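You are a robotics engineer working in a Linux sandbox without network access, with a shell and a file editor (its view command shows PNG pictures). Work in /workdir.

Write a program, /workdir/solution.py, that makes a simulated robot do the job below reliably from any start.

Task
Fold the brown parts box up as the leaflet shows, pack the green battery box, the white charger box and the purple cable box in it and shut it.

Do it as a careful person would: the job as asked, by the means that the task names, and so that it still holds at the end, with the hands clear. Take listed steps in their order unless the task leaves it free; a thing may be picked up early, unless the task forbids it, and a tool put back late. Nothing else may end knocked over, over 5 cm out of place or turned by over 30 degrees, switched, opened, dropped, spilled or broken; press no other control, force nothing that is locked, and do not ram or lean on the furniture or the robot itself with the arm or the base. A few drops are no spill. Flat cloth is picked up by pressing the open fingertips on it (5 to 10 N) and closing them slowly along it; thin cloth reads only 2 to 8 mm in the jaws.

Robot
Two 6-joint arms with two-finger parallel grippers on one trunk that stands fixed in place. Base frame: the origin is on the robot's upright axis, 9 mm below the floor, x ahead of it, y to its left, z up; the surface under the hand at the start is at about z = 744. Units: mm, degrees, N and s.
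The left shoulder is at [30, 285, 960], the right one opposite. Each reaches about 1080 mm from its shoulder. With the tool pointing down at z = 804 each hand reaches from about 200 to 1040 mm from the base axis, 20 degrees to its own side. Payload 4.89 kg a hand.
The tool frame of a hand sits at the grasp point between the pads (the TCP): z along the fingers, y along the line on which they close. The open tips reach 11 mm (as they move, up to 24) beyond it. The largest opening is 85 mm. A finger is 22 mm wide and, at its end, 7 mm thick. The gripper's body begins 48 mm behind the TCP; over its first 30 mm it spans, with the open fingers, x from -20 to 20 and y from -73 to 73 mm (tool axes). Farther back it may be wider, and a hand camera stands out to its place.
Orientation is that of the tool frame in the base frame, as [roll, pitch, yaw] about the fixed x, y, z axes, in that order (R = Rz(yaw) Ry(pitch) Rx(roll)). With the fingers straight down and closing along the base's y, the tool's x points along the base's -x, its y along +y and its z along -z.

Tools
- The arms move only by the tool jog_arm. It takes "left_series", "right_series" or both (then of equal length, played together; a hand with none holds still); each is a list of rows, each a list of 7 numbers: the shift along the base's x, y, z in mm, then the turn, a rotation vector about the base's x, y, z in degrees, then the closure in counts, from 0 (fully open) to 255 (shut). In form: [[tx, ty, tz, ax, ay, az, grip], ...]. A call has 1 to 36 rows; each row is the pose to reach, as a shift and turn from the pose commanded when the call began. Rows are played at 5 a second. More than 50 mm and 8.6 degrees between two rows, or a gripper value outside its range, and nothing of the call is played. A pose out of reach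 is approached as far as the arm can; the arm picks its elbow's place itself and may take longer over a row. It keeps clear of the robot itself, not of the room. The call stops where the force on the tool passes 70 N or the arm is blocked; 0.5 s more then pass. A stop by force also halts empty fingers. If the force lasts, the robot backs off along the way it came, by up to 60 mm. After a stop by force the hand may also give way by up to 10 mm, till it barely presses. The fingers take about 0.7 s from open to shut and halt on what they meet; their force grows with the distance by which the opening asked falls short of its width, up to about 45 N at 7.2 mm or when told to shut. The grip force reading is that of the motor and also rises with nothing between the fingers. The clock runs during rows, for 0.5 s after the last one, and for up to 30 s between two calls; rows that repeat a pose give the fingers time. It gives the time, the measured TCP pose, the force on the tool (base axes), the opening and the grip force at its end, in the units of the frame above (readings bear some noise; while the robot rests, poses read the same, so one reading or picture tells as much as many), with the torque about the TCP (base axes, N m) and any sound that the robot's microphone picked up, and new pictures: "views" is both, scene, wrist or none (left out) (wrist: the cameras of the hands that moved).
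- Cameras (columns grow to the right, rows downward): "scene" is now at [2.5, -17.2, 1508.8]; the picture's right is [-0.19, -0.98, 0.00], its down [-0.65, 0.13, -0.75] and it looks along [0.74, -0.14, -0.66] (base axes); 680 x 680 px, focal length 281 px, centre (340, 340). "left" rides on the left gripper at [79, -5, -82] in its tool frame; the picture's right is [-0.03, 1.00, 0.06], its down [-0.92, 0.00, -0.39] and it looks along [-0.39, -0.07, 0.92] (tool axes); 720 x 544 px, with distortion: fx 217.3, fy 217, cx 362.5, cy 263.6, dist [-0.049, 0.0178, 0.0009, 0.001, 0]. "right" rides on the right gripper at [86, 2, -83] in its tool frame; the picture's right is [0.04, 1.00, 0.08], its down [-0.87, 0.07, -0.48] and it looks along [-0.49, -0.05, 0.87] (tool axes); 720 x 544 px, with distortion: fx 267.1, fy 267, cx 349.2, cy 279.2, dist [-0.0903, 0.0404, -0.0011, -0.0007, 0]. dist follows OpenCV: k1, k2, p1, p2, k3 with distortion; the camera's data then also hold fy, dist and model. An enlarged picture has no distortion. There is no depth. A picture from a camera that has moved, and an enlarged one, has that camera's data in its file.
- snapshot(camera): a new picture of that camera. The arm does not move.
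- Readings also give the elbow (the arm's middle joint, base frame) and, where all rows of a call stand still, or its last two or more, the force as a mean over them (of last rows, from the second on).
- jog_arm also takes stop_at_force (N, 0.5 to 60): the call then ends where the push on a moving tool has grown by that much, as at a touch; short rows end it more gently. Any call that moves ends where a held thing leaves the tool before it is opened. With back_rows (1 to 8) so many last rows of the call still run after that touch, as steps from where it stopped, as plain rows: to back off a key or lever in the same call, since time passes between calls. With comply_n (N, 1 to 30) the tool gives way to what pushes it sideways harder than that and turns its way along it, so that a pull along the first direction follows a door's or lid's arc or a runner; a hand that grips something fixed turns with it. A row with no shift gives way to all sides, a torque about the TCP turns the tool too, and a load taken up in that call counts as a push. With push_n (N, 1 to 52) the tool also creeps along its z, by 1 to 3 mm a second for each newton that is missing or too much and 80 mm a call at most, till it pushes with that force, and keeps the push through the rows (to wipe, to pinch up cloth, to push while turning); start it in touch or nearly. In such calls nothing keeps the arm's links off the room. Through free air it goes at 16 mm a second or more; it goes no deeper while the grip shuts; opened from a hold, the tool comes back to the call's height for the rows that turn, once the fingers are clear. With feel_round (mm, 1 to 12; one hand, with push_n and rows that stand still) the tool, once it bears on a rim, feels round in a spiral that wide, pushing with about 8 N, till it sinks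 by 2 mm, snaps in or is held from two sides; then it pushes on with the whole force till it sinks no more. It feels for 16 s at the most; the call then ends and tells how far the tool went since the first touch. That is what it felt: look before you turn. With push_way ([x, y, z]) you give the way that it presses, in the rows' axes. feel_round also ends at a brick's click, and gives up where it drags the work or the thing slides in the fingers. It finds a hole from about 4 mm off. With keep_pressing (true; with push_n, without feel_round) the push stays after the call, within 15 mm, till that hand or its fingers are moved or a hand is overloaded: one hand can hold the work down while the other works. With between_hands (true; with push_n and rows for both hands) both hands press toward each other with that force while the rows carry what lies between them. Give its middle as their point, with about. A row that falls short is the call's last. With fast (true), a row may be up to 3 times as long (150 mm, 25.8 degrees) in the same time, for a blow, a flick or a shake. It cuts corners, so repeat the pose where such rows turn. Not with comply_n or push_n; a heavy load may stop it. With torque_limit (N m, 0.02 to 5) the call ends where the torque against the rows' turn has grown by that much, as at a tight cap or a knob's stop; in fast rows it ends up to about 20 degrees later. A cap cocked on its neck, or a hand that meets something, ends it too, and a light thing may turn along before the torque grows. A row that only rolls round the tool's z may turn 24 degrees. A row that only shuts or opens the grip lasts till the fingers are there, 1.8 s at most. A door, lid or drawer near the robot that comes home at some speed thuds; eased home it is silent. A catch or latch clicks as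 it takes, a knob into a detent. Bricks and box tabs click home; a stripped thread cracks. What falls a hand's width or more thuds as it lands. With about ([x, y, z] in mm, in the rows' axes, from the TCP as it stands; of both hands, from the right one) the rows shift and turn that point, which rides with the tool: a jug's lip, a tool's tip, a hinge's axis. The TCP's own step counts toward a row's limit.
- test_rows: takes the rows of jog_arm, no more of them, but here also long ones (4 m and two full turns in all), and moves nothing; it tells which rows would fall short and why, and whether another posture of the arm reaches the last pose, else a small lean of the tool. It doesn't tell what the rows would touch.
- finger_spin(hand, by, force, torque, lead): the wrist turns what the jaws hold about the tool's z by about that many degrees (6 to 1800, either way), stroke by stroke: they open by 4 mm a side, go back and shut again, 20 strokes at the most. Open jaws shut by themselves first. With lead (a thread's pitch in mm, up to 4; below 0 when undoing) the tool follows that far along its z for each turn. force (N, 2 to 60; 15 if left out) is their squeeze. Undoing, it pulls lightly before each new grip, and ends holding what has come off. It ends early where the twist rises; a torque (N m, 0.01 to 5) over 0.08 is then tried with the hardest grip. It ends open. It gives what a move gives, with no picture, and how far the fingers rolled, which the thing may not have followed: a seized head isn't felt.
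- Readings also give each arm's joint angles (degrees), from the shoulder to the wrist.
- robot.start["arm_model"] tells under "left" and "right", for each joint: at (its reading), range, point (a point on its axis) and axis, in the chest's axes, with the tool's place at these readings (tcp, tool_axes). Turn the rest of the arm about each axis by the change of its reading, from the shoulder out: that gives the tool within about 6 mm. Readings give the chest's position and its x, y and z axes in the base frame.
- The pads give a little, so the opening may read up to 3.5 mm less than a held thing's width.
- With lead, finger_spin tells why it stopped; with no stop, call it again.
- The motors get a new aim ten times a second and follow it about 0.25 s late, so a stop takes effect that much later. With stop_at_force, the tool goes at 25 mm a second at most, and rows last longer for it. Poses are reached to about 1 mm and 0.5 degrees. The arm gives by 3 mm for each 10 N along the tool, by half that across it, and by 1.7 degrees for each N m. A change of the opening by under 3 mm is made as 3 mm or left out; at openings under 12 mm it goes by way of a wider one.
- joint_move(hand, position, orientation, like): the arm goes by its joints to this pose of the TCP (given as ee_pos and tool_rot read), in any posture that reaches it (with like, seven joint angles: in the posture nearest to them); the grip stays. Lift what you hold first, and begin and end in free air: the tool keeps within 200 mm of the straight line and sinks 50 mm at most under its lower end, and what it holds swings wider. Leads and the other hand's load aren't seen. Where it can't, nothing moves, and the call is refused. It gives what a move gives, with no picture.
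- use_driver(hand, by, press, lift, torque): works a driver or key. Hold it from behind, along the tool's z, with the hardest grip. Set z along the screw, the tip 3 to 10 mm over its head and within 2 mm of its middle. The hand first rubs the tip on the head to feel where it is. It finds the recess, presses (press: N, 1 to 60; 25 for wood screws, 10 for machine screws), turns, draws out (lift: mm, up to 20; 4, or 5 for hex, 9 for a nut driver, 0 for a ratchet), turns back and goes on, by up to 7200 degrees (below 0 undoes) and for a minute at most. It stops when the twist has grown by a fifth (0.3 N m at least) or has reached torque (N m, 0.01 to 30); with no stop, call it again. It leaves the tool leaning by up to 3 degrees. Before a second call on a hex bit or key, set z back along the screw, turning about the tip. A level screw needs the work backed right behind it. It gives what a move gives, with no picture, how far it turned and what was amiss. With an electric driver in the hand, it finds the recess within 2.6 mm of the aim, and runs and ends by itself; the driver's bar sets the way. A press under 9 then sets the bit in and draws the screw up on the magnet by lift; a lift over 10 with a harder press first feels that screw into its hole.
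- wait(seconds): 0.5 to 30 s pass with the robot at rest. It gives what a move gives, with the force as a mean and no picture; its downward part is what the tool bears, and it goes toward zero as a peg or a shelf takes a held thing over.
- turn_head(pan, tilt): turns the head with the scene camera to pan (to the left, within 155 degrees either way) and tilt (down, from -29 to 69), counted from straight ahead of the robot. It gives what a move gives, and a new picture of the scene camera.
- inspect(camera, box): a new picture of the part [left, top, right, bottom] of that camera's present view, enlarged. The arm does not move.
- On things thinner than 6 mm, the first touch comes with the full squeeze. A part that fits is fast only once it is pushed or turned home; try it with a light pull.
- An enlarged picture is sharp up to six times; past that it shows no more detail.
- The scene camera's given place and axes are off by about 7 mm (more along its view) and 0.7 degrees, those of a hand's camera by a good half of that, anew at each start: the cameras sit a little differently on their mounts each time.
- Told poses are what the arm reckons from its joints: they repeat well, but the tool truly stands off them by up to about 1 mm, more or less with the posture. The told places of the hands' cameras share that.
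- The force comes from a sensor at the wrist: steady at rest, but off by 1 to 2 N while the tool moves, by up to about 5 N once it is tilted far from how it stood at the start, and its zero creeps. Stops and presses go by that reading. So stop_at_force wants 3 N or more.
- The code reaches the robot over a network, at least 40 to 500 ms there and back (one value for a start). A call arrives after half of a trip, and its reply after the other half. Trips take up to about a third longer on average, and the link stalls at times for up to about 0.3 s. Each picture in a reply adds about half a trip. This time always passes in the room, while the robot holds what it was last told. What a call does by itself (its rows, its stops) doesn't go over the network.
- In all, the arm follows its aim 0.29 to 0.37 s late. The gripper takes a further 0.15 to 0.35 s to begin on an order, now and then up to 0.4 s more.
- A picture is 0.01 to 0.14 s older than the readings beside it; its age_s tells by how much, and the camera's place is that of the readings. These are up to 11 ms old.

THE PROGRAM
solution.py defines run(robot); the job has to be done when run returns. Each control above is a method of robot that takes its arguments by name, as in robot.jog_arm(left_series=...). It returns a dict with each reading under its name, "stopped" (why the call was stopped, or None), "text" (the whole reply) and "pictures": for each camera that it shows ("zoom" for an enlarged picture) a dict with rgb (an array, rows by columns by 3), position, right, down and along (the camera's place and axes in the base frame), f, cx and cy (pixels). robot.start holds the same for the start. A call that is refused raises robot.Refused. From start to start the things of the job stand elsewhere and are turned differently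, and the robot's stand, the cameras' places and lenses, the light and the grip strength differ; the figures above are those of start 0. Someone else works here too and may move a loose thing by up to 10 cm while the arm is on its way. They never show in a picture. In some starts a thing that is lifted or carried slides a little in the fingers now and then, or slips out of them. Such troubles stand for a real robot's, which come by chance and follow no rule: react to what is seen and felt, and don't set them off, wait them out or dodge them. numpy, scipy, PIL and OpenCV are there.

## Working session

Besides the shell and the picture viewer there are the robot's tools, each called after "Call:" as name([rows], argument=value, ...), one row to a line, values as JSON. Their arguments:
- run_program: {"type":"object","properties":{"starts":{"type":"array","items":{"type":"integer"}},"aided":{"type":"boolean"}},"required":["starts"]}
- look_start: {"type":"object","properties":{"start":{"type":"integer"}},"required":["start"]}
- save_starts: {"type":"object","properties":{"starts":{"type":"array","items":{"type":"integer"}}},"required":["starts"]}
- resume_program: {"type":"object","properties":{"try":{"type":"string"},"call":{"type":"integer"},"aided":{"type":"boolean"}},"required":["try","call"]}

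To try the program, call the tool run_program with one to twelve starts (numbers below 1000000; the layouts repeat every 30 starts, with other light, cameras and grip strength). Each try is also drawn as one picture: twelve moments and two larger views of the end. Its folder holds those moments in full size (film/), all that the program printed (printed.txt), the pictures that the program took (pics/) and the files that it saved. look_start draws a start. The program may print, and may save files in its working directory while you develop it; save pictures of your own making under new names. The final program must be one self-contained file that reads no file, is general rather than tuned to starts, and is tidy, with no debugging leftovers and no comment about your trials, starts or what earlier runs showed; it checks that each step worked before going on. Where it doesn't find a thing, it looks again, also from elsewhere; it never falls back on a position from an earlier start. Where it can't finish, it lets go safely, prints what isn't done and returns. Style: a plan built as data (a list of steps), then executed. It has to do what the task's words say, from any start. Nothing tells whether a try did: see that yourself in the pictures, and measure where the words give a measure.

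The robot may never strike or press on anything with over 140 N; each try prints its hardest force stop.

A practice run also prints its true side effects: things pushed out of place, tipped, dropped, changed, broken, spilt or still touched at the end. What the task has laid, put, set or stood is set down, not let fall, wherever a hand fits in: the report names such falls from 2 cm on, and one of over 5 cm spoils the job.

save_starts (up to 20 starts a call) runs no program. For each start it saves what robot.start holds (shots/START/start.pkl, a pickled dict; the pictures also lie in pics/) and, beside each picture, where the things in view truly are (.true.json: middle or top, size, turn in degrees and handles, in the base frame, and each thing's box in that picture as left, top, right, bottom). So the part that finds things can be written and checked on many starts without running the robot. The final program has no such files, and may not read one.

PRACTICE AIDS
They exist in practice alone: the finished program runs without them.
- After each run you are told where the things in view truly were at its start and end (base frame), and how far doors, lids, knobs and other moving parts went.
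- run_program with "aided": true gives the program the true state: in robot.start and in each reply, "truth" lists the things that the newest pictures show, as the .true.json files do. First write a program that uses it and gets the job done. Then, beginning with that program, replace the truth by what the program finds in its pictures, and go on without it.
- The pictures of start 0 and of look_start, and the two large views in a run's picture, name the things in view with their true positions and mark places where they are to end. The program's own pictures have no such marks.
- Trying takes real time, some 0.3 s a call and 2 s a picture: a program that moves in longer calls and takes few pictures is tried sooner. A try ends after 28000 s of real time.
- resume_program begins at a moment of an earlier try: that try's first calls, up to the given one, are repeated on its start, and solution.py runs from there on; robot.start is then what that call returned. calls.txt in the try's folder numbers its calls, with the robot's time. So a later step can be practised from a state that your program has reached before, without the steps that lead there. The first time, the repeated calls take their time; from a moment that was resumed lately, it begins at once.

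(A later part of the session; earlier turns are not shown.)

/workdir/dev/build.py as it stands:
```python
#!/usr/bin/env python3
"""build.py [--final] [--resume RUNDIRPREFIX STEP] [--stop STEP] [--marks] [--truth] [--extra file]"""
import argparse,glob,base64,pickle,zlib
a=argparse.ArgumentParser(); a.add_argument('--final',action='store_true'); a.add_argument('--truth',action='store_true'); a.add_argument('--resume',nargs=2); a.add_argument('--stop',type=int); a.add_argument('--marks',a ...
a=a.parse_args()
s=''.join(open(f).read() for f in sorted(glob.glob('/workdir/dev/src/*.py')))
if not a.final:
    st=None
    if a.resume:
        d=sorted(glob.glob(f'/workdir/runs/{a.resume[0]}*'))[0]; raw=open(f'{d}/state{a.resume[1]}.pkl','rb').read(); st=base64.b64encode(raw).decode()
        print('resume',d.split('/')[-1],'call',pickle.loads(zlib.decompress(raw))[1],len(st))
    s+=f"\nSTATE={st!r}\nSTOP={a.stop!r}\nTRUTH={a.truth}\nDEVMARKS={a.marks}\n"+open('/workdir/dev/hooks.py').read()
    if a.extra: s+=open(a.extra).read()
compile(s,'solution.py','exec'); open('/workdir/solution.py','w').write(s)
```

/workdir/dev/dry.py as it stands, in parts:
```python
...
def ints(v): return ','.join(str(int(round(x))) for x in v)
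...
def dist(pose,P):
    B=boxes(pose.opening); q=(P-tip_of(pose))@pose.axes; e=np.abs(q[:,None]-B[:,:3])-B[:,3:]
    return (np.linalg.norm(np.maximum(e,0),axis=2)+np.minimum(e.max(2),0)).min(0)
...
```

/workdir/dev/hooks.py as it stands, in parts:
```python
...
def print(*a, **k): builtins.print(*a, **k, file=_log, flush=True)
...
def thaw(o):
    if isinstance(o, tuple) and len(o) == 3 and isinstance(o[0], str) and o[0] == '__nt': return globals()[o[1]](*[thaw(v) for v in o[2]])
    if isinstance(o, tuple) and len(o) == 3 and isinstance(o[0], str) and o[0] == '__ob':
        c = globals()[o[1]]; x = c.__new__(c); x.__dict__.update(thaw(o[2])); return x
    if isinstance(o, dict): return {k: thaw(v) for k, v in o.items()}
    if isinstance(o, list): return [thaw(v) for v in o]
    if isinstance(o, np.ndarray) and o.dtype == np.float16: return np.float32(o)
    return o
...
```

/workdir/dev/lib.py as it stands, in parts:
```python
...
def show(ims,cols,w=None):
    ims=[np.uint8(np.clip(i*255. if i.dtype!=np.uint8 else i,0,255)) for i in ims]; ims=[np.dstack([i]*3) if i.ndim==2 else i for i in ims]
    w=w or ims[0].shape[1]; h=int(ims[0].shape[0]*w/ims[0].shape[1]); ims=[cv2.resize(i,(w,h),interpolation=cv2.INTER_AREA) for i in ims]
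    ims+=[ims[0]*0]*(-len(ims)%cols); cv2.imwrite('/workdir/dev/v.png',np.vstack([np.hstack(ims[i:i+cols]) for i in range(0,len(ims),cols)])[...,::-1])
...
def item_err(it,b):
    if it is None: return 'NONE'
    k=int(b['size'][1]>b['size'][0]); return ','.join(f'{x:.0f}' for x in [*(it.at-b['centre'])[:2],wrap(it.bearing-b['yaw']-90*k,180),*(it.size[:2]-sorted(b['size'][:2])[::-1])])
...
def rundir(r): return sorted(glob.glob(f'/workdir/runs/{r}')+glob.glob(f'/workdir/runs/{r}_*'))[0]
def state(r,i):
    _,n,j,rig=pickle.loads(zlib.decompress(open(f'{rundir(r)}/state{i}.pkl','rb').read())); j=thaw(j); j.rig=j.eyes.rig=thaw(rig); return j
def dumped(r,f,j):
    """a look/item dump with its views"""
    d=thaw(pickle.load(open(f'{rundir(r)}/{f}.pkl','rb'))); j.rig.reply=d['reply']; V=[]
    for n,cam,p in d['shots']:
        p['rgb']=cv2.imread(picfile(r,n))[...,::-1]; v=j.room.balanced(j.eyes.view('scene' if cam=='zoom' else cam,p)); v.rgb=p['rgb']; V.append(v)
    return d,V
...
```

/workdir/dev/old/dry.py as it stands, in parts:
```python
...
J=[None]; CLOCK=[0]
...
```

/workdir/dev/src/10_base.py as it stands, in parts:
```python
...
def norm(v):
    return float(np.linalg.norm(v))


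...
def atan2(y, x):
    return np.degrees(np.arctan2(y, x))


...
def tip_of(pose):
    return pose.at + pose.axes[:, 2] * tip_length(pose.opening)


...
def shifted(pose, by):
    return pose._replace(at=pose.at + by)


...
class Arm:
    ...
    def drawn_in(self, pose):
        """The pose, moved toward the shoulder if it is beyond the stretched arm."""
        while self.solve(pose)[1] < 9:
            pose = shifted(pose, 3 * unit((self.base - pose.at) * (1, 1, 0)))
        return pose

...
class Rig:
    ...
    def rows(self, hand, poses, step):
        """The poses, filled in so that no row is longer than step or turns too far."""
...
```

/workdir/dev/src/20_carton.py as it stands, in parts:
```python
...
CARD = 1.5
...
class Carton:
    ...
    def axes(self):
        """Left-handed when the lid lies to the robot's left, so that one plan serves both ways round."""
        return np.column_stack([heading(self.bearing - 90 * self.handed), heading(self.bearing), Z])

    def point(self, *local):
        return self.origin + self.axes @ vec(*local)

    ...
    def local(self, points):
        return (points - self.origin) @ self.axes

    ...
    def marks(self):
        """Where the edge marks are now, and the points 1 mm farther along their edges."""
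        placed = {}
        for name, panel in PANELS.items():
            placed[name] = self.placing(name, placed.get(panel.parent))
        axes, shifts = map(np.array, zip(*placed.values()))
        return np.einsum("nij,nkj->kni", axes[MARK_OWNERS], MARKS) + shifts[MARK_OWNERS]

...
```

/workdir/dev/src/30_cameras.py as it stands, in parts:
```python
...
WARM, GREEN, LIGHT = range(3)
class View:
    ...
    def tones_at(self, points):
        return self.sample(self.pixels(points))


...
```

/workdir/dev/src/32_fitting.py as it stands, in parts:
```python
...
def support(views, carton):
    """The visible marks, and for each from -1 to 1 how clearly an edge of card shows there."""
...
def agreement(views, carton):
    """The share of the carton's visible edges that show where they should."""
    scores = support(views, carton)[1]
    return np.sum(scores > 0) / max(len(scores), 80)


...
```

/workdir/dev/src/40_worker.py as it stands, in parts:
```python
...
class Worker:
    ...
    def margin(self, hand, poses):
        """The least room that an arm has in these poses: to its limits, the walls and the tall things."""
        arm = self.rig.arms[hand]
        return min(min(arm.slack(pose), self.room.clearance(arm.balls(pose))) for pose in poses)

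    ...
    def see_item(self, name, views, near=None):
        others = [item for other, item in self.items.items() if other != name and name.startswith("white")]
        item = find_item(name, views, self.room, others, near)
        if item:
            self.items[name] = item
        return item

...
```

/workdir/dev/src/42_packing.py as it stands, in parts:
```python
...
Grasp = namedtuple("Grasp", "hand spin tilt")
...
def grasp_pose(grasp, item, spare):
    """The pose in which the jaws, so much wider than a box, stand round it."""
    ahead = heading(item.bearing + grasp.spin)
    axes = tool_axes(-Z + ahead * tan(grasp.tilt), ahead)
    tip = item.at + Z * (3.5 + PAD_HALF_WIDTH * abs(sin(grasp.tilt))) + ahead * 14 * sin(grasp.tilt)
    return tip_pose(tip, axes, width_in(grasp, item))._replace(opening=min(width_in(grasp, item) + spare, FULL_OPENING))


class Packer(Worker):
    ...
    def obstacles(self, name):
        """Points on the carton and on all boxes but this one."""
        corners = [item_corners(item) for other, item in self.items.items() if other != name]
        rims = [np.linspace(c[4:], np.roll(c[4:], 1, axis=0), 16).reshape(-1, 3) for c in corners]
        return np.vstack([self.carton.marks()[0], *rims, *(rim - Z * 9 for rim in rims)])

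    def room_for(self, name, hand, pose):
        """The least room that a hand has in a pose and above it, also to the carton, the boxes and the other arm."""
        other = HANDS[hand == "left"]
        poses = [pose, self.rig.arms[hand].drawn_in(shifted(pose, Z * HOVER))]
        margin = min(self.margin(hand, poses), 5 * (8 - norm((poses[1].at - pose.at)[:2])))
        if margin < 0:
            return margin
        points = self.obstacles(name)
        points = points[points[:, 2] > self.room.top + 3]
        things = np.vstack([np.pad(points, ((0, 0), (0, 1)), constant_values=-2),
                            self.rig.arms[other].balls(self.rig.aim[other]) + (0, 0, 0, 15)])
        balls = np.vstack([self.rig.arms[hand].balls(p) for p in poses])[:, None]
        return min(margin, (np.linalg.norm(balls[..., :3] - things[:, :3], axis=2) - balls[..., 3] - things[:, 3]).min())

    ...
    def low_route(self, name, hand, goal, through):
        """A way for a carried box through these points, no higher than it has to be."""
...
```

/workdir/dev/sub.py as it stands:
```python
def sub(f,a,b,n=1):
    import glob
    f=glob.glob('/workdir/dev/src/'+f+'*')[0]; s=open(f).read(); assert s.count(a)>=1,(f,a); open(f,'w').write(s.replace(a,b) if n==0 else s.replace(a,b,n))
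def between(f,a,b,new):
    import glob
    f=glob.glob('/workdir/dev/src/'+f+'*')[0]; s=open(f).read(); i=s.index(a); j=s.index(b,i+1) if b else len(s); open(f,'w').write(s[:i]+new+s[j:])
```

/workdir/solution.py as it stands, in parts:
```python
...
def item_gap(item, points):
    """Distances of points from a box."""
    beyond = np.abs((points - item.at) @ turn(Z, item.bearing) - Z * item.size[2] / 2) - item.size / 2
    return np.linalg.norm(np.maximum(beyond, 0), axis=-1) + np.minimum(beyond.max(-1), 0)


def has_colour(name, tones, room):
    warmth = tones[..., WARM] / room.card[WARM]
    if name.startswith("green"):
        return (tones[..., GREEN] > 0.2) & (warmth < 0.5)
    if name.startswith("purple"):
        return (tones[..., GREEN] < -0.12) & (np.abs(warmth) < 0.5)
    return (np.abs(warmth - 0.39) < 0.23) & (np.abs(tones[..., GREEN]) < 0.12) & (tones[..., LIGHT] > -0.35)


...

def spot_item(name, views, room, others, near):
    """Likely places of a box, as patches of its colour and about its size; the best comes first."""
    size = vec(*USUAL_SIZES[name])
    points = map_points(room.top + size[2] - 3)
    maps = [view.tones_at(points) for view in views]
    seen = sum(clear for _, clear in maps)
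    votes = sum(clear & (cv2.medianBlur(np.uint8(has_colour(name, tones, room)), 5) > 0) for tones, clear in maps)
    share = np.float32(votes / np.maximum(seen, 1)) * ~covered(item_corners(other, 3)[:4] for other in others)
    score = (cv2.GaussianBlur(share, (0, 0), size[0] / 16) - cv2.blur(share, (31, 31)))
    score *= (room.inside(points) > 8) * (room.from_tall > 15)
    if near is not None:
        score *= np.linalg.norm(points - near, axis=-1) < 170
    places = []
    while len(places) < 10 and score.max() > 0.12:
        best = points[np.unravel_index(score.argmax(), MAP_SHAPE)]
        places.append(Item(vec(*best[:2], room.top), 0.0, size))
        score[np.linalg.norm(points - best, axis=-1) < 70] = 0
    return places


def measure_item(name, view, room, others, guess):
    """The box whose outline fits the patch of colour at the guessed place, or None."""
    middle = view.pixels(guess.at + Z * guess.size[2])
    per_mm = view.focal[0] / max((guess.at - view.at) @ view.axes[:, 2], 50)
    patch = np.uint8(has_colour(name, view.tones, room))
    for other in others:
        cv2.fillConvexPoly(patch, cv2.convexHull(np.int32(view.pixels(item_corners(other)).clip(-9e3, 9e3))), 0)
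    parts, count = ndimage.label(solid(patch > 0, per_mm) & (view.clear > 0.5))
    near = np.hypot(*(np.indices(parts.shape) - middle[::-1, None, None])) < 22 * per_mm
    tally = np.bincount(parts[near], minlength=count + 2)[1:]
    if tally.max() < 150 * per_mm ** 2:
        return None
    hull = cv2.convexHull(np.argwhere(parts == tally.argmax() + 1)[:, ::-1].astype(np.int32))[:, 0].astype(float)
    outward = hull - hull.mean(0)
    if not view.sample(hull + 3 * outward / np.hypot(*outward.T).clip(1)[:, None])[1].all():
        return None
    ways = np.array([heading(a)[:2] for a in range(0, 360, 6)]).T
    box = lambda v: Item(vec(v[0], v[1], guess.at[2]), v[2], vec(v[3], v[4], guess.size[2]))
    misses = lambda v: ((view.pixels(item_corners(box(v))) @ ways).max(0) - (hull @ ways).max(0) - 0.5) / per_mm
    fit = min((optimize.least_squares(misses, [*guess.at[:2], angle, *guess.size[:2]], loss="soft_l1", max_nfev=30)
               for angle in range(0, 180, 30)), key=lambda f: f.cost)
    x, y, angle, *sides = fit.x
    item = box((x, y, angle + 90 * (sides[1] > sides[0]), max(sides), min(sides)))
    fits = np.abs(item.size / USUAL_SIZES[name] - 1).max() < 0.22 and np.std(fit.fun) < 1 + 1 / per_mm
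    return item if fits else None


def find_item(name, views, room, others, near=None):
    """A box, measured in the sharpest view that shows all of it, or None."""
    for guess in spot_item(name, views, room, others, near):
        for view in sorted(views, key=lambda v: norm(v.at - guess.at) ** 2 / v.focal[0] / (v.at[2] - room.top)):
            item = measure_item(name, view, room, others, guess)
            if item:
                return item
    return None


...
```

Call:
run_program(starts=[20,1], aided=true)

```text
start 20: the program ran to its end; ended at 728 s after 402 calls; force stops 0; side effects: none; picture: runs/028_start20/film.png
truly, at the start (base frame, mm): brown parts box middle [828.0, -22.0, 734.0], turned -178.0 degrees; green battery box middle [874.0, 253.0, 741.0], turned -45.0 degrees; brown parts box inside top [828.0, -23.0, 735.0], turned -178.0 degrees; white charger box middle [895.0, -402.0, 745.0], turned -114.0 degrees; purple cable box middle [663.0, -482.0, 742.0], turned 123.0 degrees; brown parts box right front ear middle [698.0, 81.0, 734.0], turned to -0.0 degrees (shut 90.0, open 0.0); brown parts box right side middle [701.0, -25.0, 734.0], turned to 0.0 degrees (shut 90.0, open 0.0); brown parts box right lid wing middle [716.0, -236.0, 734.0], turned to 0.0 degrees (shut 90.0, open 0.0); brown parts box wall top middle [824.0, 112.0, 734.0], turned to -0.0 degrees (shut 90.0, open 0.0); brown parts box inner wall middle [823.0, 140.0, 734.0], turned to -0.0 degrees (shut 90.0, open 0.0); brown parts box front wall middle [825.0, 84.0, 734.0], turned to -0.0 degrees (shut 90.0, open 0.0); brown parts box right back ear middle [704.0, -130.0, 734.0], turned to 0.0 degrees (shut 90.0, open 0.0); brown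 parts box lid flap middle [836.0, -327.0, 734.0], turned to 0.0 degrees (shut 90.0, open 0.0)
truly, at the end (base frame, mm): brown parts box wall top middle [682.0, 138.0, 786.0], turned to 89.0 degrees (shut 90.0, open 0.0); brown parts box front wall middle [681.0, 141.0, 761.0], turned to 89.5 degrees (shut 90.0, open 0.0); brown parts box inner wall middle [682.0, 136.0, 761.0], turned to 90.2 degrees (shut 90.0, open 0.0); brown parts box lid flap middle [683.0, 132.0, 762.0], turned to 86.7 degrees (shut 90.0, open 0.0); brown parts box right back ear middle [638.0, -27.0, 760.0], turned to 89.5 degrees (shut 90.0, open 0.0); brown parts box right lid wing middle [600.0, 42.0, 765.0], turned to 89.8 degrees (shut 90.0, open 0.0); brown parts box right side middle [596.0, 44.0, 760.0], turned to 89.3 degrees (shut 90.0, open 0.0); brown parts box lid middle [697.0, 57.0, 785.0], turned to 93.1 degrees (shut 90.0, open 0.0); brown parts box back wall middle [711.0, -17.0, 760.0], turned to 87.7 degrees (shut 90.0, open 0.0); brown parts box left side middle [795.0, 81.0, 760.0], turned to 89.3 degrees (shut 90.0, open 0.0)
truly, parts that move: brown parts box right front ear turns from 90 (shut) to 0 (open) degrees: -0 at the start, -20.1 to 138.9 on the way, 89.6 at the end; brown parts box right side turns from 90 (shut) to 0 (open) degrees: 0 at the start, 0 to 147.2 on the way, 89.3 at the end; brown parts box right lid wing turns from 90 (shut) to 0 (open) degrees: 0 at the start, 0 to 169.6 on the way, 89.8 at the end; brown parts box wall top turns from 90 (shut) to 0 (open) degrees: -0 at the start, -0 to 111.1 on the way, 89 at the end; brown parts box inner wall turns from 90 (shut) to 0 (open) degrees: -0 at the start, -0 to 106.4 on the way, 90.2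 at the end; brown parts box front wall turns from 90 (shut) to 0 (open) degrees: -0 at the start, -0 to 93.8 on the way, 89.5 at the end; brown parts box right back ear turns from 90 (shut) to 0 (open) degrees: 0 at the start, -20 to 170.1 on the way, 89.5 at the end; brown parts box lid flap turns from 90 (shut) to 0 (open) degrees: 0 at the start, 0 to 99.2 on the way, 86.7 at the end

start 1: the program ran to its end; ended at 693 s after 407 calls; force stops 0; side effects: none; picture: runs/028_start1/film.png
truly, at the start (base frame, mm): brown parts box middle [811.0, -73.0, 737.0], turned 15.0 degrees; green battery box middle [726.0, 351.0, 745.0], turned 1.0 degrees; brown parts box inside top [810.0, -72.0, 738.0], turned 15.0 degrees; white charger box middle [967.0, -461.0, 747.0], turned -61.0 degrees; purple cable box middle [1070.0, -421.0, 745.0], turned 15.0 degrees; brown parts box left lid wing middle [641.0, 100.0, 737.0], turned to 0.0 degrees (shut 90.0, open 0.0); brown parts box left back ear middle [661.0, -5.0, 737.0], turned to 0.0 degrees (shut 90.0, open 0.0); brown parts box lid middle [756.0, 127.0, 737.0], turned to 0.0 degrees (shut 90.0, open 0.0); brown parts box lid flap middle [730.0, 222.0, 737.0], turned to 0.0 degrees (shut 90.0, open 0.0); brown parts box left front ear middle [717.0, -209.0, 737.0], turned to -0.0 degrees (shut 90.0, open 0.0); brown parts box back wall middle [783.0, 29.0, 737.0], turned to -0.0 degrees (shut 90.0, open 0.0); brown parts box left side middle [688.0, -107.0, 737.0], turned to 0.0 degrees (shut 90.0, open 0.0); alcohol spray bottle middle [802.0, -573.0, 840.0], turned -19.0 degrees; brown parts box right lid wing middle [868.0, 162.0, 737.0], turned to 0.0 degrees (shut 90.0, open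 0.0); brown parts box inner wall middle [854.0, -229.0, 737.0], turned to -0.0 degrees (shut 90.0, open 0.0); brown parts box right back ear middle [905.0, 62.0, 737.0], turned to 0.0 degrees (shut 90.0, open 0.0)
truly, at the end (base frame, mm): brown parts box wall top middle [769.0, -65.0, 789.0], turned to 88.3 degrees (shut 90.0, open 0.0); brown parts box left back ear middle [697.0, 90.0, 763.0], turned to 89.6 degrees (shut 90.0, open 0.0); brown parts box front wall middle [769.0, -67.0, 763.0], turned to 89.5 degrees (shut 90.0, open 0.0); brown parts box inner wall middle [769.0, -62.0, 763.0], turned to 90.9 degrees (shut 90.0, open 0.0); brown parts box lid flap middle [769.0, -59.0, 764.0], turned to 86.6 degrees (shut 90.0, open 0.0); brown parts box left side middle [669.0, 13.0, 763.0], turned to 89.4 degrees (shut 90.0, open 0.0); brown parts box left lid wing middle [672.0, 15.0, 767.0], turned to 90.0 degrees (shut 90.0, open 0.0); brown parts box back wall middle [771.0, 93.0, 763.0], turned to 87.8 degrees (shut 90.0, open 0.0); brown parts box lid middle [770.0, 18.0, 787.0], turned to 93.3 degrees (shut 90.0, open 0.0); alcohol spray bottle middle [802.0, -573.0, 840.0], turned -19.0 degrees; brown parts box right side middle [871.0, 12.0, 763.0], turned to 89.4 degrees (shut 90.0, open 0.0)
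truly, parts that move: brown parts box left lid wing turns from 90 (shut) to 0 (open) degrees: 0 at the start, 0 to 166.9 on the way, 90 at the end; brown parts box left back ear turns from 90 (shut) to 0 (open) degrees: 0 at the start, -22.1 to 171.6 on the way, 89.6 at the end; brown parts box lid turns from 90 (shut) to 0 (open) degrees: 0 at the start, -2 to 93.3 on the way, 93.3 at the end; brown parts box lid flap turns from 90 (shut) to 0 (open) degrees: 0 at the start, 0 to 99.1 on the way, 86.6 at the end; brown parts box left front ear turns from 90 (shut) to 0 (open) degrees: -0 at the start, -22.2 to 140.5 on the way, 89.6 at the end; brown parts box back wall turns from 90 (shut) to 0 (open) degrees: -0 at the start, -0.1 to 90.5 on the way, 87.8 at the end; brown parts box left side turns from 90 (shut) to 0 (open) degrees: 0 at the start, 0 to 147.9 on the way, 89.4 at the end; brown parts box right lid wing turns from 90 (shut) to 0 (open) degrees: 0 at the start, 0 to 170.2 on the way, 90.1 at the end
```

```bash
cd /workdir && cat > dev/logs <<'E'
#!/bin/bash
# logs RUN : compact logs of all starts of a run
for d in /workdir/runs/$1*; do echo "== ${d##*/}"; cut -c1-${2:-170} $d/log.txt | sed -E 's/^ +//; s/ t[0-9]+\]/]/; s/\[([0-9]+) [a-z_]+ /[\1 #/' | tr '\n' '|' | sed -E 's/\] ?\|/] /g'; echo; done
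E
chmod +x dev/logs; dev/logs 028
```

```text
== 028_start1
[0 #13] top 736.1/736.0 edge 643,31 walls 1 handed -1|[1 #13] spot 698,32 93 from 811,-73 105 aside ['green'] item 19 green  err 0,2,1,-8,-1|item 19 purple err -4,4,-4,-10,-3|pick 25 green  left 0 0 w47.1 ask41.5 got46.2 19.2N|[2 #37] look 52 a97 mv 0,-3,1|[3 #68] item 74 purple err -5,5,-5,-12,-2|[4 #74] look 90 a91 fs=12|[5 #90] look 104 a94 ns=78 nfe=-8 nbe=-8|[6 #104] look 111 a94 fs=78 ffe=-10 fbe=-10|[7 #111] look 127 a77 ns=73 nfe=73|[8 #127] look 134 a77 fs=73 ffe=72|[9 #134] look 150 a78 wt=58|[10 #150] look 166 a77 fw=46 wt=48|[11 #166] STOP 182 stopped in row 3 (right hand): the held thing left the tool; the commanded pose |look 196 a92 fw=89 wt=80 iw=91 ns=90 nfe=90!84 fs=90 ffe=90!84|[12 #196] NOTE 202 heard click, click|look 207 a95 wt=88|[13 #207] look 211 a98 ffe=90!95|look 221 a83 nbe=91|[14 #221] look 228 a84 fbe=89|[15 #228] look 237 a81 bw=28|[16 #237] look 249 a93 mv 6,-3,-2 floor=24 bw=24 fwg=51|look 255 a97 fwg=91|[17 #255] look 263 a96 flap=50|[18 #263] look 272 a97 nwg=91|[19 #272] look 286 a94 floor=0 bw=30|[20 #286] pick 295 green  left 0 -12 w47.2 ask41.6 got46.2 18.6N|look 299 a94 ffe=90!84|item 305 green  err 3,1,0,1,1|[21 #305] item 311 white  err -1,3,-1,-1,-5|pick 314 white  right -90 -36 w49.1 ask46.6 got49.6 7.6N|pick 332 white  right -90 0 w50.1 ask44.5 got49.2 15.2N|item 342 white  NONE|item 347 purple err -5,4,-5,-13,-3|item 347 white  NONE|[22 #354] slide 357 purple|item 366 purple err -3,3,-3,-8,-2|item 366 purple moved -132,110|item 366 white  err 6,-6,-5,-8,-8|pick 375 purple right 0 0 w39.3 ask33.7 got38.5 15.2N|[23 #385] look 389 a93 mv -1,-3,-1|look 407 a95 mv 1,-6,0 bw=88 lid=93 flap=87 nbe=90!84 fbe=90!82|[24 #407] The carton is folded, packed and shut.|
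== 028_start20
[0 #13] top 733.7/733.0 edge 587,0 walls 1 handed 1|[1 #13] spot 642,31 -90 from 828,-22 -88 aside ['green'] item 19 white  err 2,-6,-5,1,3|pick 24 green  left 180 0 w53.6 ask51.1 got53.9 18.8N|[2 #36] look 51 a94 mv 1,-3,1|[3 #67] item 73 white  err 2,-7,-1,0,2|[4 #73] look 89 a90 fs=12|[5 #89] look 103 a92 ns=77 nfe=-6 nbe=-6|[6 #103] look 110 a92 fs=77 ffe=-9 fbe=-9|[7 #110] look 126 a74 ns=73 nfe=72|[8 #126] look 133 a77 fs=73 ffe=73|[9 #133] look 149 a72 wt=57|[10 #149] look 165 a79 fw=46 wt=47|[11 #165] STOP 181 stopped in row 3 (left hand): the held thing left the tool; the commanded pose i|look 195 a91 fw=89 wt=79 iw=93 ns=90 nfe=90 fs=90 ffe=90|[12 #195] NOTE 201 heard click, click|look 206 a93 wt=89 iw=90|[13 #206] look 220 a87 nfe=90!83 nbe=90|[14 #220] look 227 a88 fbe=90|[15 #227] look 236 a87 bw=28|[16 #236] look 248 a93 mv 7,-3,3 floor=25 bw=25 fwg=50|look 254 a94 fwg=89|[17 #254] look 262 a92 flap=50|[18 #262] look 271 a93 nwg=93|[19 #271] look 276 a95 err 2,0,0 nfe=90!95|look 285 a93 floor=0 bw=30 nwg=90|[20 #285] pick 293 green  left 0 0 w53.9 ask51.4 got53.9 18.9N|[21 #303] pick 313 white  right 0 0 w49.3 ask43.7 got48.4 13.7N|look 318 a93 ffe=90!97|item 324 white  NONE|item 329 white  NONE|[22 #336] pick 345 purple right 180 0 w37.7 ask32.1 got36.0 14.1N|look 350 a91 mv 16,-12,7|pack the purple cable box: the carton has been moved|pick 370 purple right 0 0 w37.7 ask32.1 got36.0 15.1N|[23 #380] look 384 a93 mv -1,-5,1|look 402 a95 mv 2,-5,-1 bw=88 lid=93 flap=87 nbe=90!81 nwg=90!80 fbe=90!83|[24 #402] The carton is folded, packed and shut.|
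```

```bash
cd /workdir; cat > /tmp/t.py <<'E'
exec(open('/workdir/dev/dry.py').read().split('for s in map')[0])
D=pickle.load(open('/workdir/runs/028_start20/body.pkl','rb'))
bad=[d for d in D if 'every row' not in d[3]]; good=[d for d in D if 'every row' in d[3]]; print(len(bad))
tr=lambda d:np.maximum(d[1][1:,0]-240,d[1][1:,2]-890).min()
for d in sorted(bad,key=tr)[-8:]: print(int(tr(d)),ints(d[1][1]),ints(d[1][2]),ints(d[2]),d[3][:90])
print(sorted(int(tr(d)) for d in good)[:15])
j=state('028_start20',22); n='purple cable box'; it=j.items[n]; print(it)
d,V=dumped('028_start20','look350',j); ims=[np.uint8(255*(V[0].rgb/255)**.75)]
for f in ('item324w',): d,V=dumped('028_start20',f,j); v=V[0]; ims+=[np.uint8(255*(v.rgb/255)**.75),has_colour('white',v.tones,j.room)]; print(v.tones_at(np.array([d['true']['centre']])+Z*12+[[0,0,0],[15,15,0],[-15,15,0],[15,-15,0],[-15,-15,0]])[0]*100,j.room.card*100)
j=state('028_start20',22); J[0]=j
g=Grasp('right',180,0); d=thaw(pickle.load(open(sorted(glob.glob('/workdir/runs/028_start20/item34*p.pkl'))[-1],'rb'))); it=j.items[n]=d['got']; print(it)
j.rig.aim['right']=grasp_pose(g,it,0); c=j.carton
for b in (0,180):
    goal=it._replace(at=c.point(-35,-27,CARD),bearing=c.bearing-90+b-180); pose=grasp_pose(g,goal,0)
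    first,last=c.local(it.at)[1],c.local(goal.at)[1]
    for way in [[], [c.point(-195, last, 0)], [c.point(-195, first, 0), c.point(-195, last, 0)]]:
        R,cost=j.low_route(n,'right',pose,way); print(int(cost),int(j.margin('right',R)),[int(dist(p,c.marks()[0]).min()) for p in R])
    break
show(ims,3,420)
E
python3 /tmp/t.py
```

```text
Traceback (most recent call last):
  File "/tmp/t.py", line 2, in <module>
    D=pickle.load(open('/workdir/runs/028_start20/body.pkl','rb'))
                  ~~~~^^^^^^^^^^^^^^^^^^^^^^^^^^^^^^^^^^^^^^^^^^^
FileNotFoundError: [Errno 2] No such file or directory: '/workdir/runs/028_start20/body.pkl'
```

View /workdir/dev/v.png

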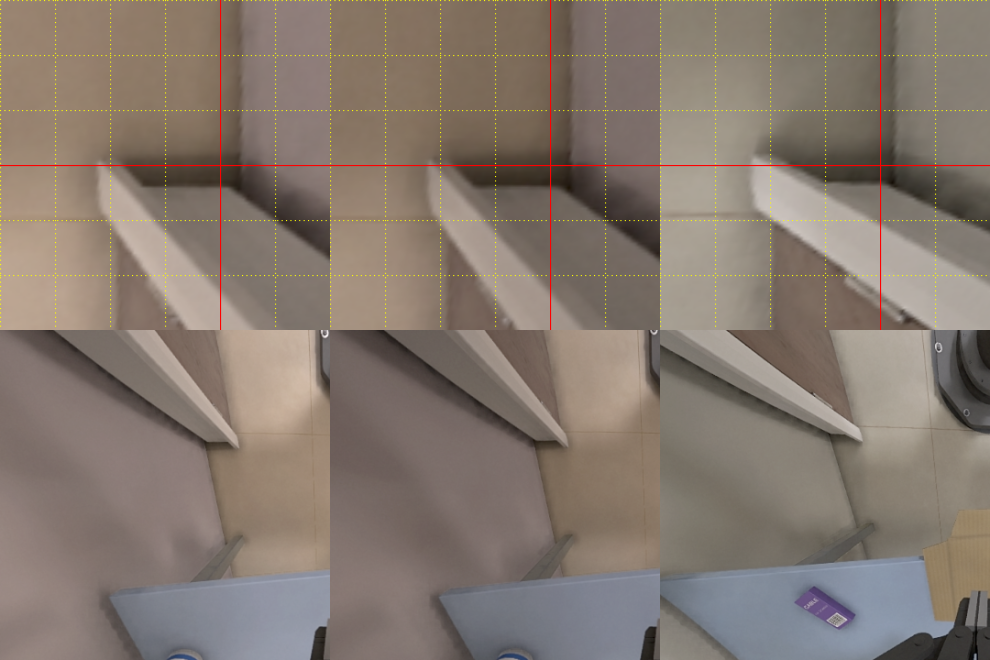

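```bash
cd /workdir && sed -i '2,6d' /tmp/t.py && python3 /tmp/t.py
```

```text
Item(at=array([ 663.3, -480.9,  733.7]), bearing=np.float64(212.7691139916787), size=array([84.4, 34.7, 18. ]))
[[  35.8    4.   -11.5]
 [  15.4   -2.4  -68. ]
 [  38.5    5.3 -102.2]
 [   8.1   -4.4  -67.5]
 [  36.5    3.1  -56.7]] [ 77.   10.4 -36.7]
Item(at=array([ 660.8, -483. ,  733.7]), bearing=np.float64(32.71445606823407), size=array([84.4, 37.7, 18. ]))
2683 11 [184, 163, 142, 121, 100, 80, 84, 66, 49, 37, 23, 20, 23, 20, 26, 41, 53, 69, 88, 79, 69, 58, 48, 36, 47, 46, 30]
3467 1 [184, 164, 144, 125, 105, 86, 91, 73, 57, 47, 31, 20, 20, 21, 20, 26, 36, 21, 28, 38, 42, 47, 60, 64, 54, 36, 28, 23, 18, 23, 21, 21, 20, 23, 30, 30]
2571 -6 [184, 183, 183, 183, 183, 183, 183, 183, 183, 184, 188, 194, 202, 201, 181, 161, 142, 123, 105, 88, 74, 82, 92, 87, 82, 79, 80, 80, 79, 78, 78, 73, 69, 61, 45, 40, 32, 25, 17, 23, 22, 20, 20, 23, 30, 30]
```

View /workdir/dev/v.png

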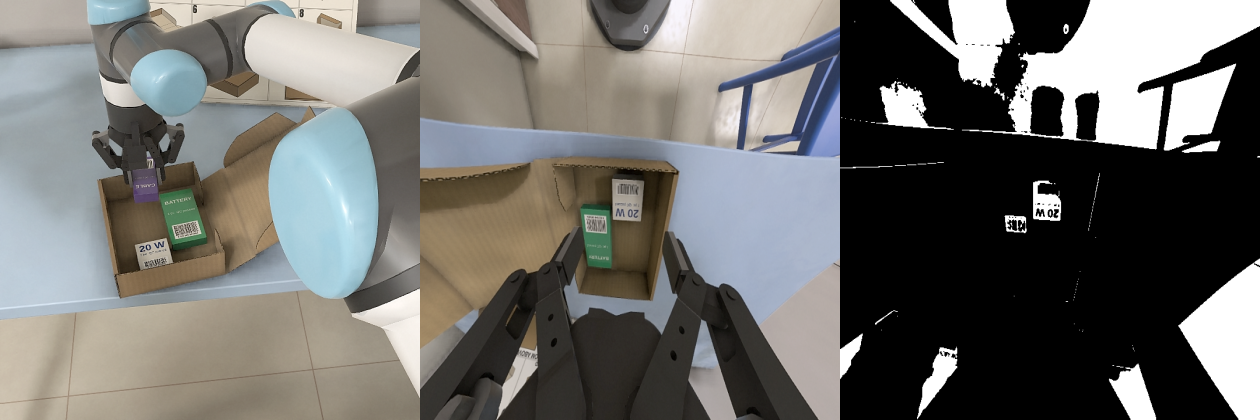

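```bash
cd /workdir && sed -n 337,352p runs/028_start20/calls.txt | tr '\n' ';'; ls runs/028_start20/film | tr '\n' ' '
```

```text
337 597.9 s inspect;338 598.1 s snapshot;339 598.3 s snapshot;340 603.1 s jog_arm;341 603.3 s snapshot;342 604.8 s jog_arm;343 607.0 s jog_arm;344 608.5 s jog_arm;345 610.7 s jog_arm;346 618.7 s jog_arm;347 622.7 s jog_arm;348 622.8 s inspect;349 623.1 s snapshot;350 623.3 s snapshot;351 628.5 s jog_arm;352 630.7 s jog_arm;00_0s.png 01_34s.png 02_57s.png 03_97s.png 04_128s.png 05_168s.png 06_219s.png 07_275s.png 08_342s.png 09_485s.png 10_603s.png 11_728s.png 
```

```bash
cd /workdir && cat > /tmp/t.py <<'E'
exec(open('/workdir/dev/dry.py').read().split('for s in map')[0])
j=state('028_start20',22); n='purple cable box'
d,V=dumped('028_start20','item341p',j); a=thaw(pickle.load(open('/workdir/runs/028_start20/look350.pkl','rb')))
print(agreement(V,a['prior']),agreement(V,a['got']),len(support(V,a['prior'])[0]))
it=j.items[n]=d['got']; c=j.carton=a['prior']; J[0]=j; g=Grasp('right',180,0); j.rig.aim['right']=grasp_pose(g,it,0)
for b in (0,180):
    goal=it._replace(at=c.point(-35,-27,CARD),bearing=c.bearing-90+b-180); pose=grasp_pose(g,goal,0)
    first,last=c.local(it.at)[1],c.local(goal.at)[1]
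    for way in [[], [c.point(-195, last, 0)], [c.point(-195, first, 0), c.point(-195, last, 0)]]:
        R,cost=j.low_route(n,'right',pose,way); rows=j.rig.rows('right',[shifted(j.rig.aim['right'],Z*8),*R],28); M=c.marks()[0]
        k=np.argmin([dist(p,M).min() for p in rows])
        print(int(cost),int(j.margin('right',R)),len(rows),int(dist(rows[k],M).min()),ints(c.local(tip_of(rows[k]))),int(min(item_gap(it._replace(at=tip_of(p)-Z*3.5,bearing=atan2(*p.axes[1::-1,0])),M).min() for p in rows)))
E
python3 /tmp/t.py
```

```text
0.5681818181818182 0.3114754098360656 132
2666 11 35 20 26,287,162 16
3442 1 43 16 -133,3,49 -7
2558 1 52 17 -133,1,49 -7
2666 11 35 20 22,266,162 16
3442 1 43 9 -133,3,49 -7
2558 0 52 12 -133,1,49 -7
```

```bash
cd /workdir && cat >> /tmp/t.py <<'E'
print([ints(c.local(tip_of(p))) for p in R[-12:]]); print([ints(c.local(tip_of(p))) for p in rows[-12:]])
print([int(item_gap(it._replace(at=tip_of(p)-Z*3.5,bearing=atan2(*p.axes[1::-1,0])),M).min()) for p in rows[-20:]])
E
python3 /tmp/t.py | tail -3; grep -n -A16 "def low_route" dev/src/42*.py | tail -9
```

```text
['-162,65,60', '-157,47,49', '-147,31,49', '-139,15,49', '-133,1,49', '-125,-5,74', '-119,-14,74', '-116,-24,74', '-100,-27,74', '-78,-27,74', '-57,-27,74', '-35,-27,74']
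['-162,65,60', '-157,47,49', '-147,31,49', '-139,15,49', '-133,1,49', '-125,-5,74', '-119,-14,74', '-116,-24,74', '-100,-27,74', '-78,-27,74', '-57,-27,74', '-35,-27,74']
[58, 59, 57, 55, 58, 52, 38, 25, 15, 9, 0, -6, -7, 17, 17, 17, 17, 17, 17, 30]
118-        apart = np.linalg.norm(points[:, :2] - spots[:, None, :2], axis=2)
119-        tops = points[:, 2] - self.room.top
120-        lifts = np.maximum(tops * (apart < norm(self.items[name].size[:2]) / 2 + 12), (tops - 25) * (apart < 115)).max(1)
121-        lifts = ndimage.maximum_filter1d(lifts, 3) + 16
122-        route = [shifted(p, spot - tip_of(p) * (1, 1, 0) + Z * lift) for p, spot, lift in zip(poses, spots, lifts)]
123-        return [arm.drawn_in(pose) for pose in route], lifts.sum()
124-
125-    def set_down(self, name, grasp, goal):
126-        hand, c = grasp.hand, self.carton
```

```bash
cd /workdir && python3 - <<'E'
exec(open('/workdir/dev/sub.py').read())
between('42','        points = self.obstacles(name)\n        apart','    def set_down','''        route = [shifted(pose, spot - tip_of(pose) * (1, 1, 0)) for pose, spot in zip(poses, spots)]
        points, radius = self.obstacles(name), norm(self.items[name].size[:2]) / 2 + 16
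        tops = points[:, 2] - self.room.top
        for _ in range(4):
            apart = np.array([np.linalg.norm((points - tip_of(pose))[:, :2], axis=1) for pose in route])
            lifts = np.maximum(tops * (apart < radius), (tops - 25) * (apart < 115)).max(1)
            lifts = ndimage.maximum_filter1d(lifts, 3) + 18
            route = [arm.drawn_in(shifted(pose, Z * (low.at[2] + lift - pose.at[2])))
                     for pose, low, lift in zip(route, poses, lifts)]
        return route, lifts.sum()

''')
sub('36','def has_colour(name, tones, room):','def has_colour(name, tones, room, shade):')
sub('36','(tones[..., LIGHT] > -0.35)','(tones[..., LIGHT] > -shade)')
sub('36','def spot_item(name, views, room, others, near):','def spot_item(name, views, room, others, near, shade):')
sub('36','''    votes = sum(clear & (cv2.medianBlur(np.uint8(has_colour(name, tones, room)), 5) > 0) for tones, clear in maps)''','''    votes = sum(clear * cv2.medianBlur(np.uint8(has_colour(name, tones, room, shade)), 5) for tones, clear in maps)''')
sub('36','def measure_item(name, view, room, others, guess):','def measure_item(name, view, room, others, guess, shade):')
sub('36','has_colour(name, view.tones, room))','has_colour(name, view.tones, room, shade))')
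between('36','    for guess in spot_item(',None,'''    for shade in (0.35, 0.95) if name.startswith("white") else (0,):
        for guess in spot_item(name, views, room, others, near, shade):
            for view in sorted(views, key=lambda v: norm(v.at - guess.at) ** 2 / v.focal[0] / (v.at[2] - room.top)):
                item = measure_item(name, view, room, others, guess, shade)
                if item:
                    return item
    return None
''')
E
cat > dev/items.py <<'E'
"""items.py RUN [pattern]: replays the item sightings of a run"""
exec(open('/workdir/dev/lib.py').read())
r=sys.argv[1]; j=state(r,0)
for f in sorted(glob.glob(rundir(r)+f'/item{sys.argv[2] if len(sys.argv)>2 else "*"}.pkl')):
    f=f.split('/')[-1][:-4]; d,V=dumped(r,f,j); j.items=d['items']; j.carton=d['carton']; it=j.see_item(d['name'],V,d['near'])
    print(f,item_err(it,d['true']) if d['true'] else it and ints([*it.at[:2],it.bearing,*it.size[:2]]),end=' | ')
E
python3 dev/items.py 028_start20 '3*w'; python3 dev/items.py 028_start1 '3*w'; python3 dev/build.py
```

```text
item309w -0,1,0,0,0 | item324w 2,1,-90,-4,-1 | item329w NONE | item334w -1,-2,-1,-4,-5 | item311w -1,3,-1,-1,-5 | item328w -1,0,0,0,-2 | item342w 2,0,-1,2,-8 | item347w NONE | item352w -1,-2,1,-5,-2 | item366w 6,-6,-5,-8,-8 | 
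```

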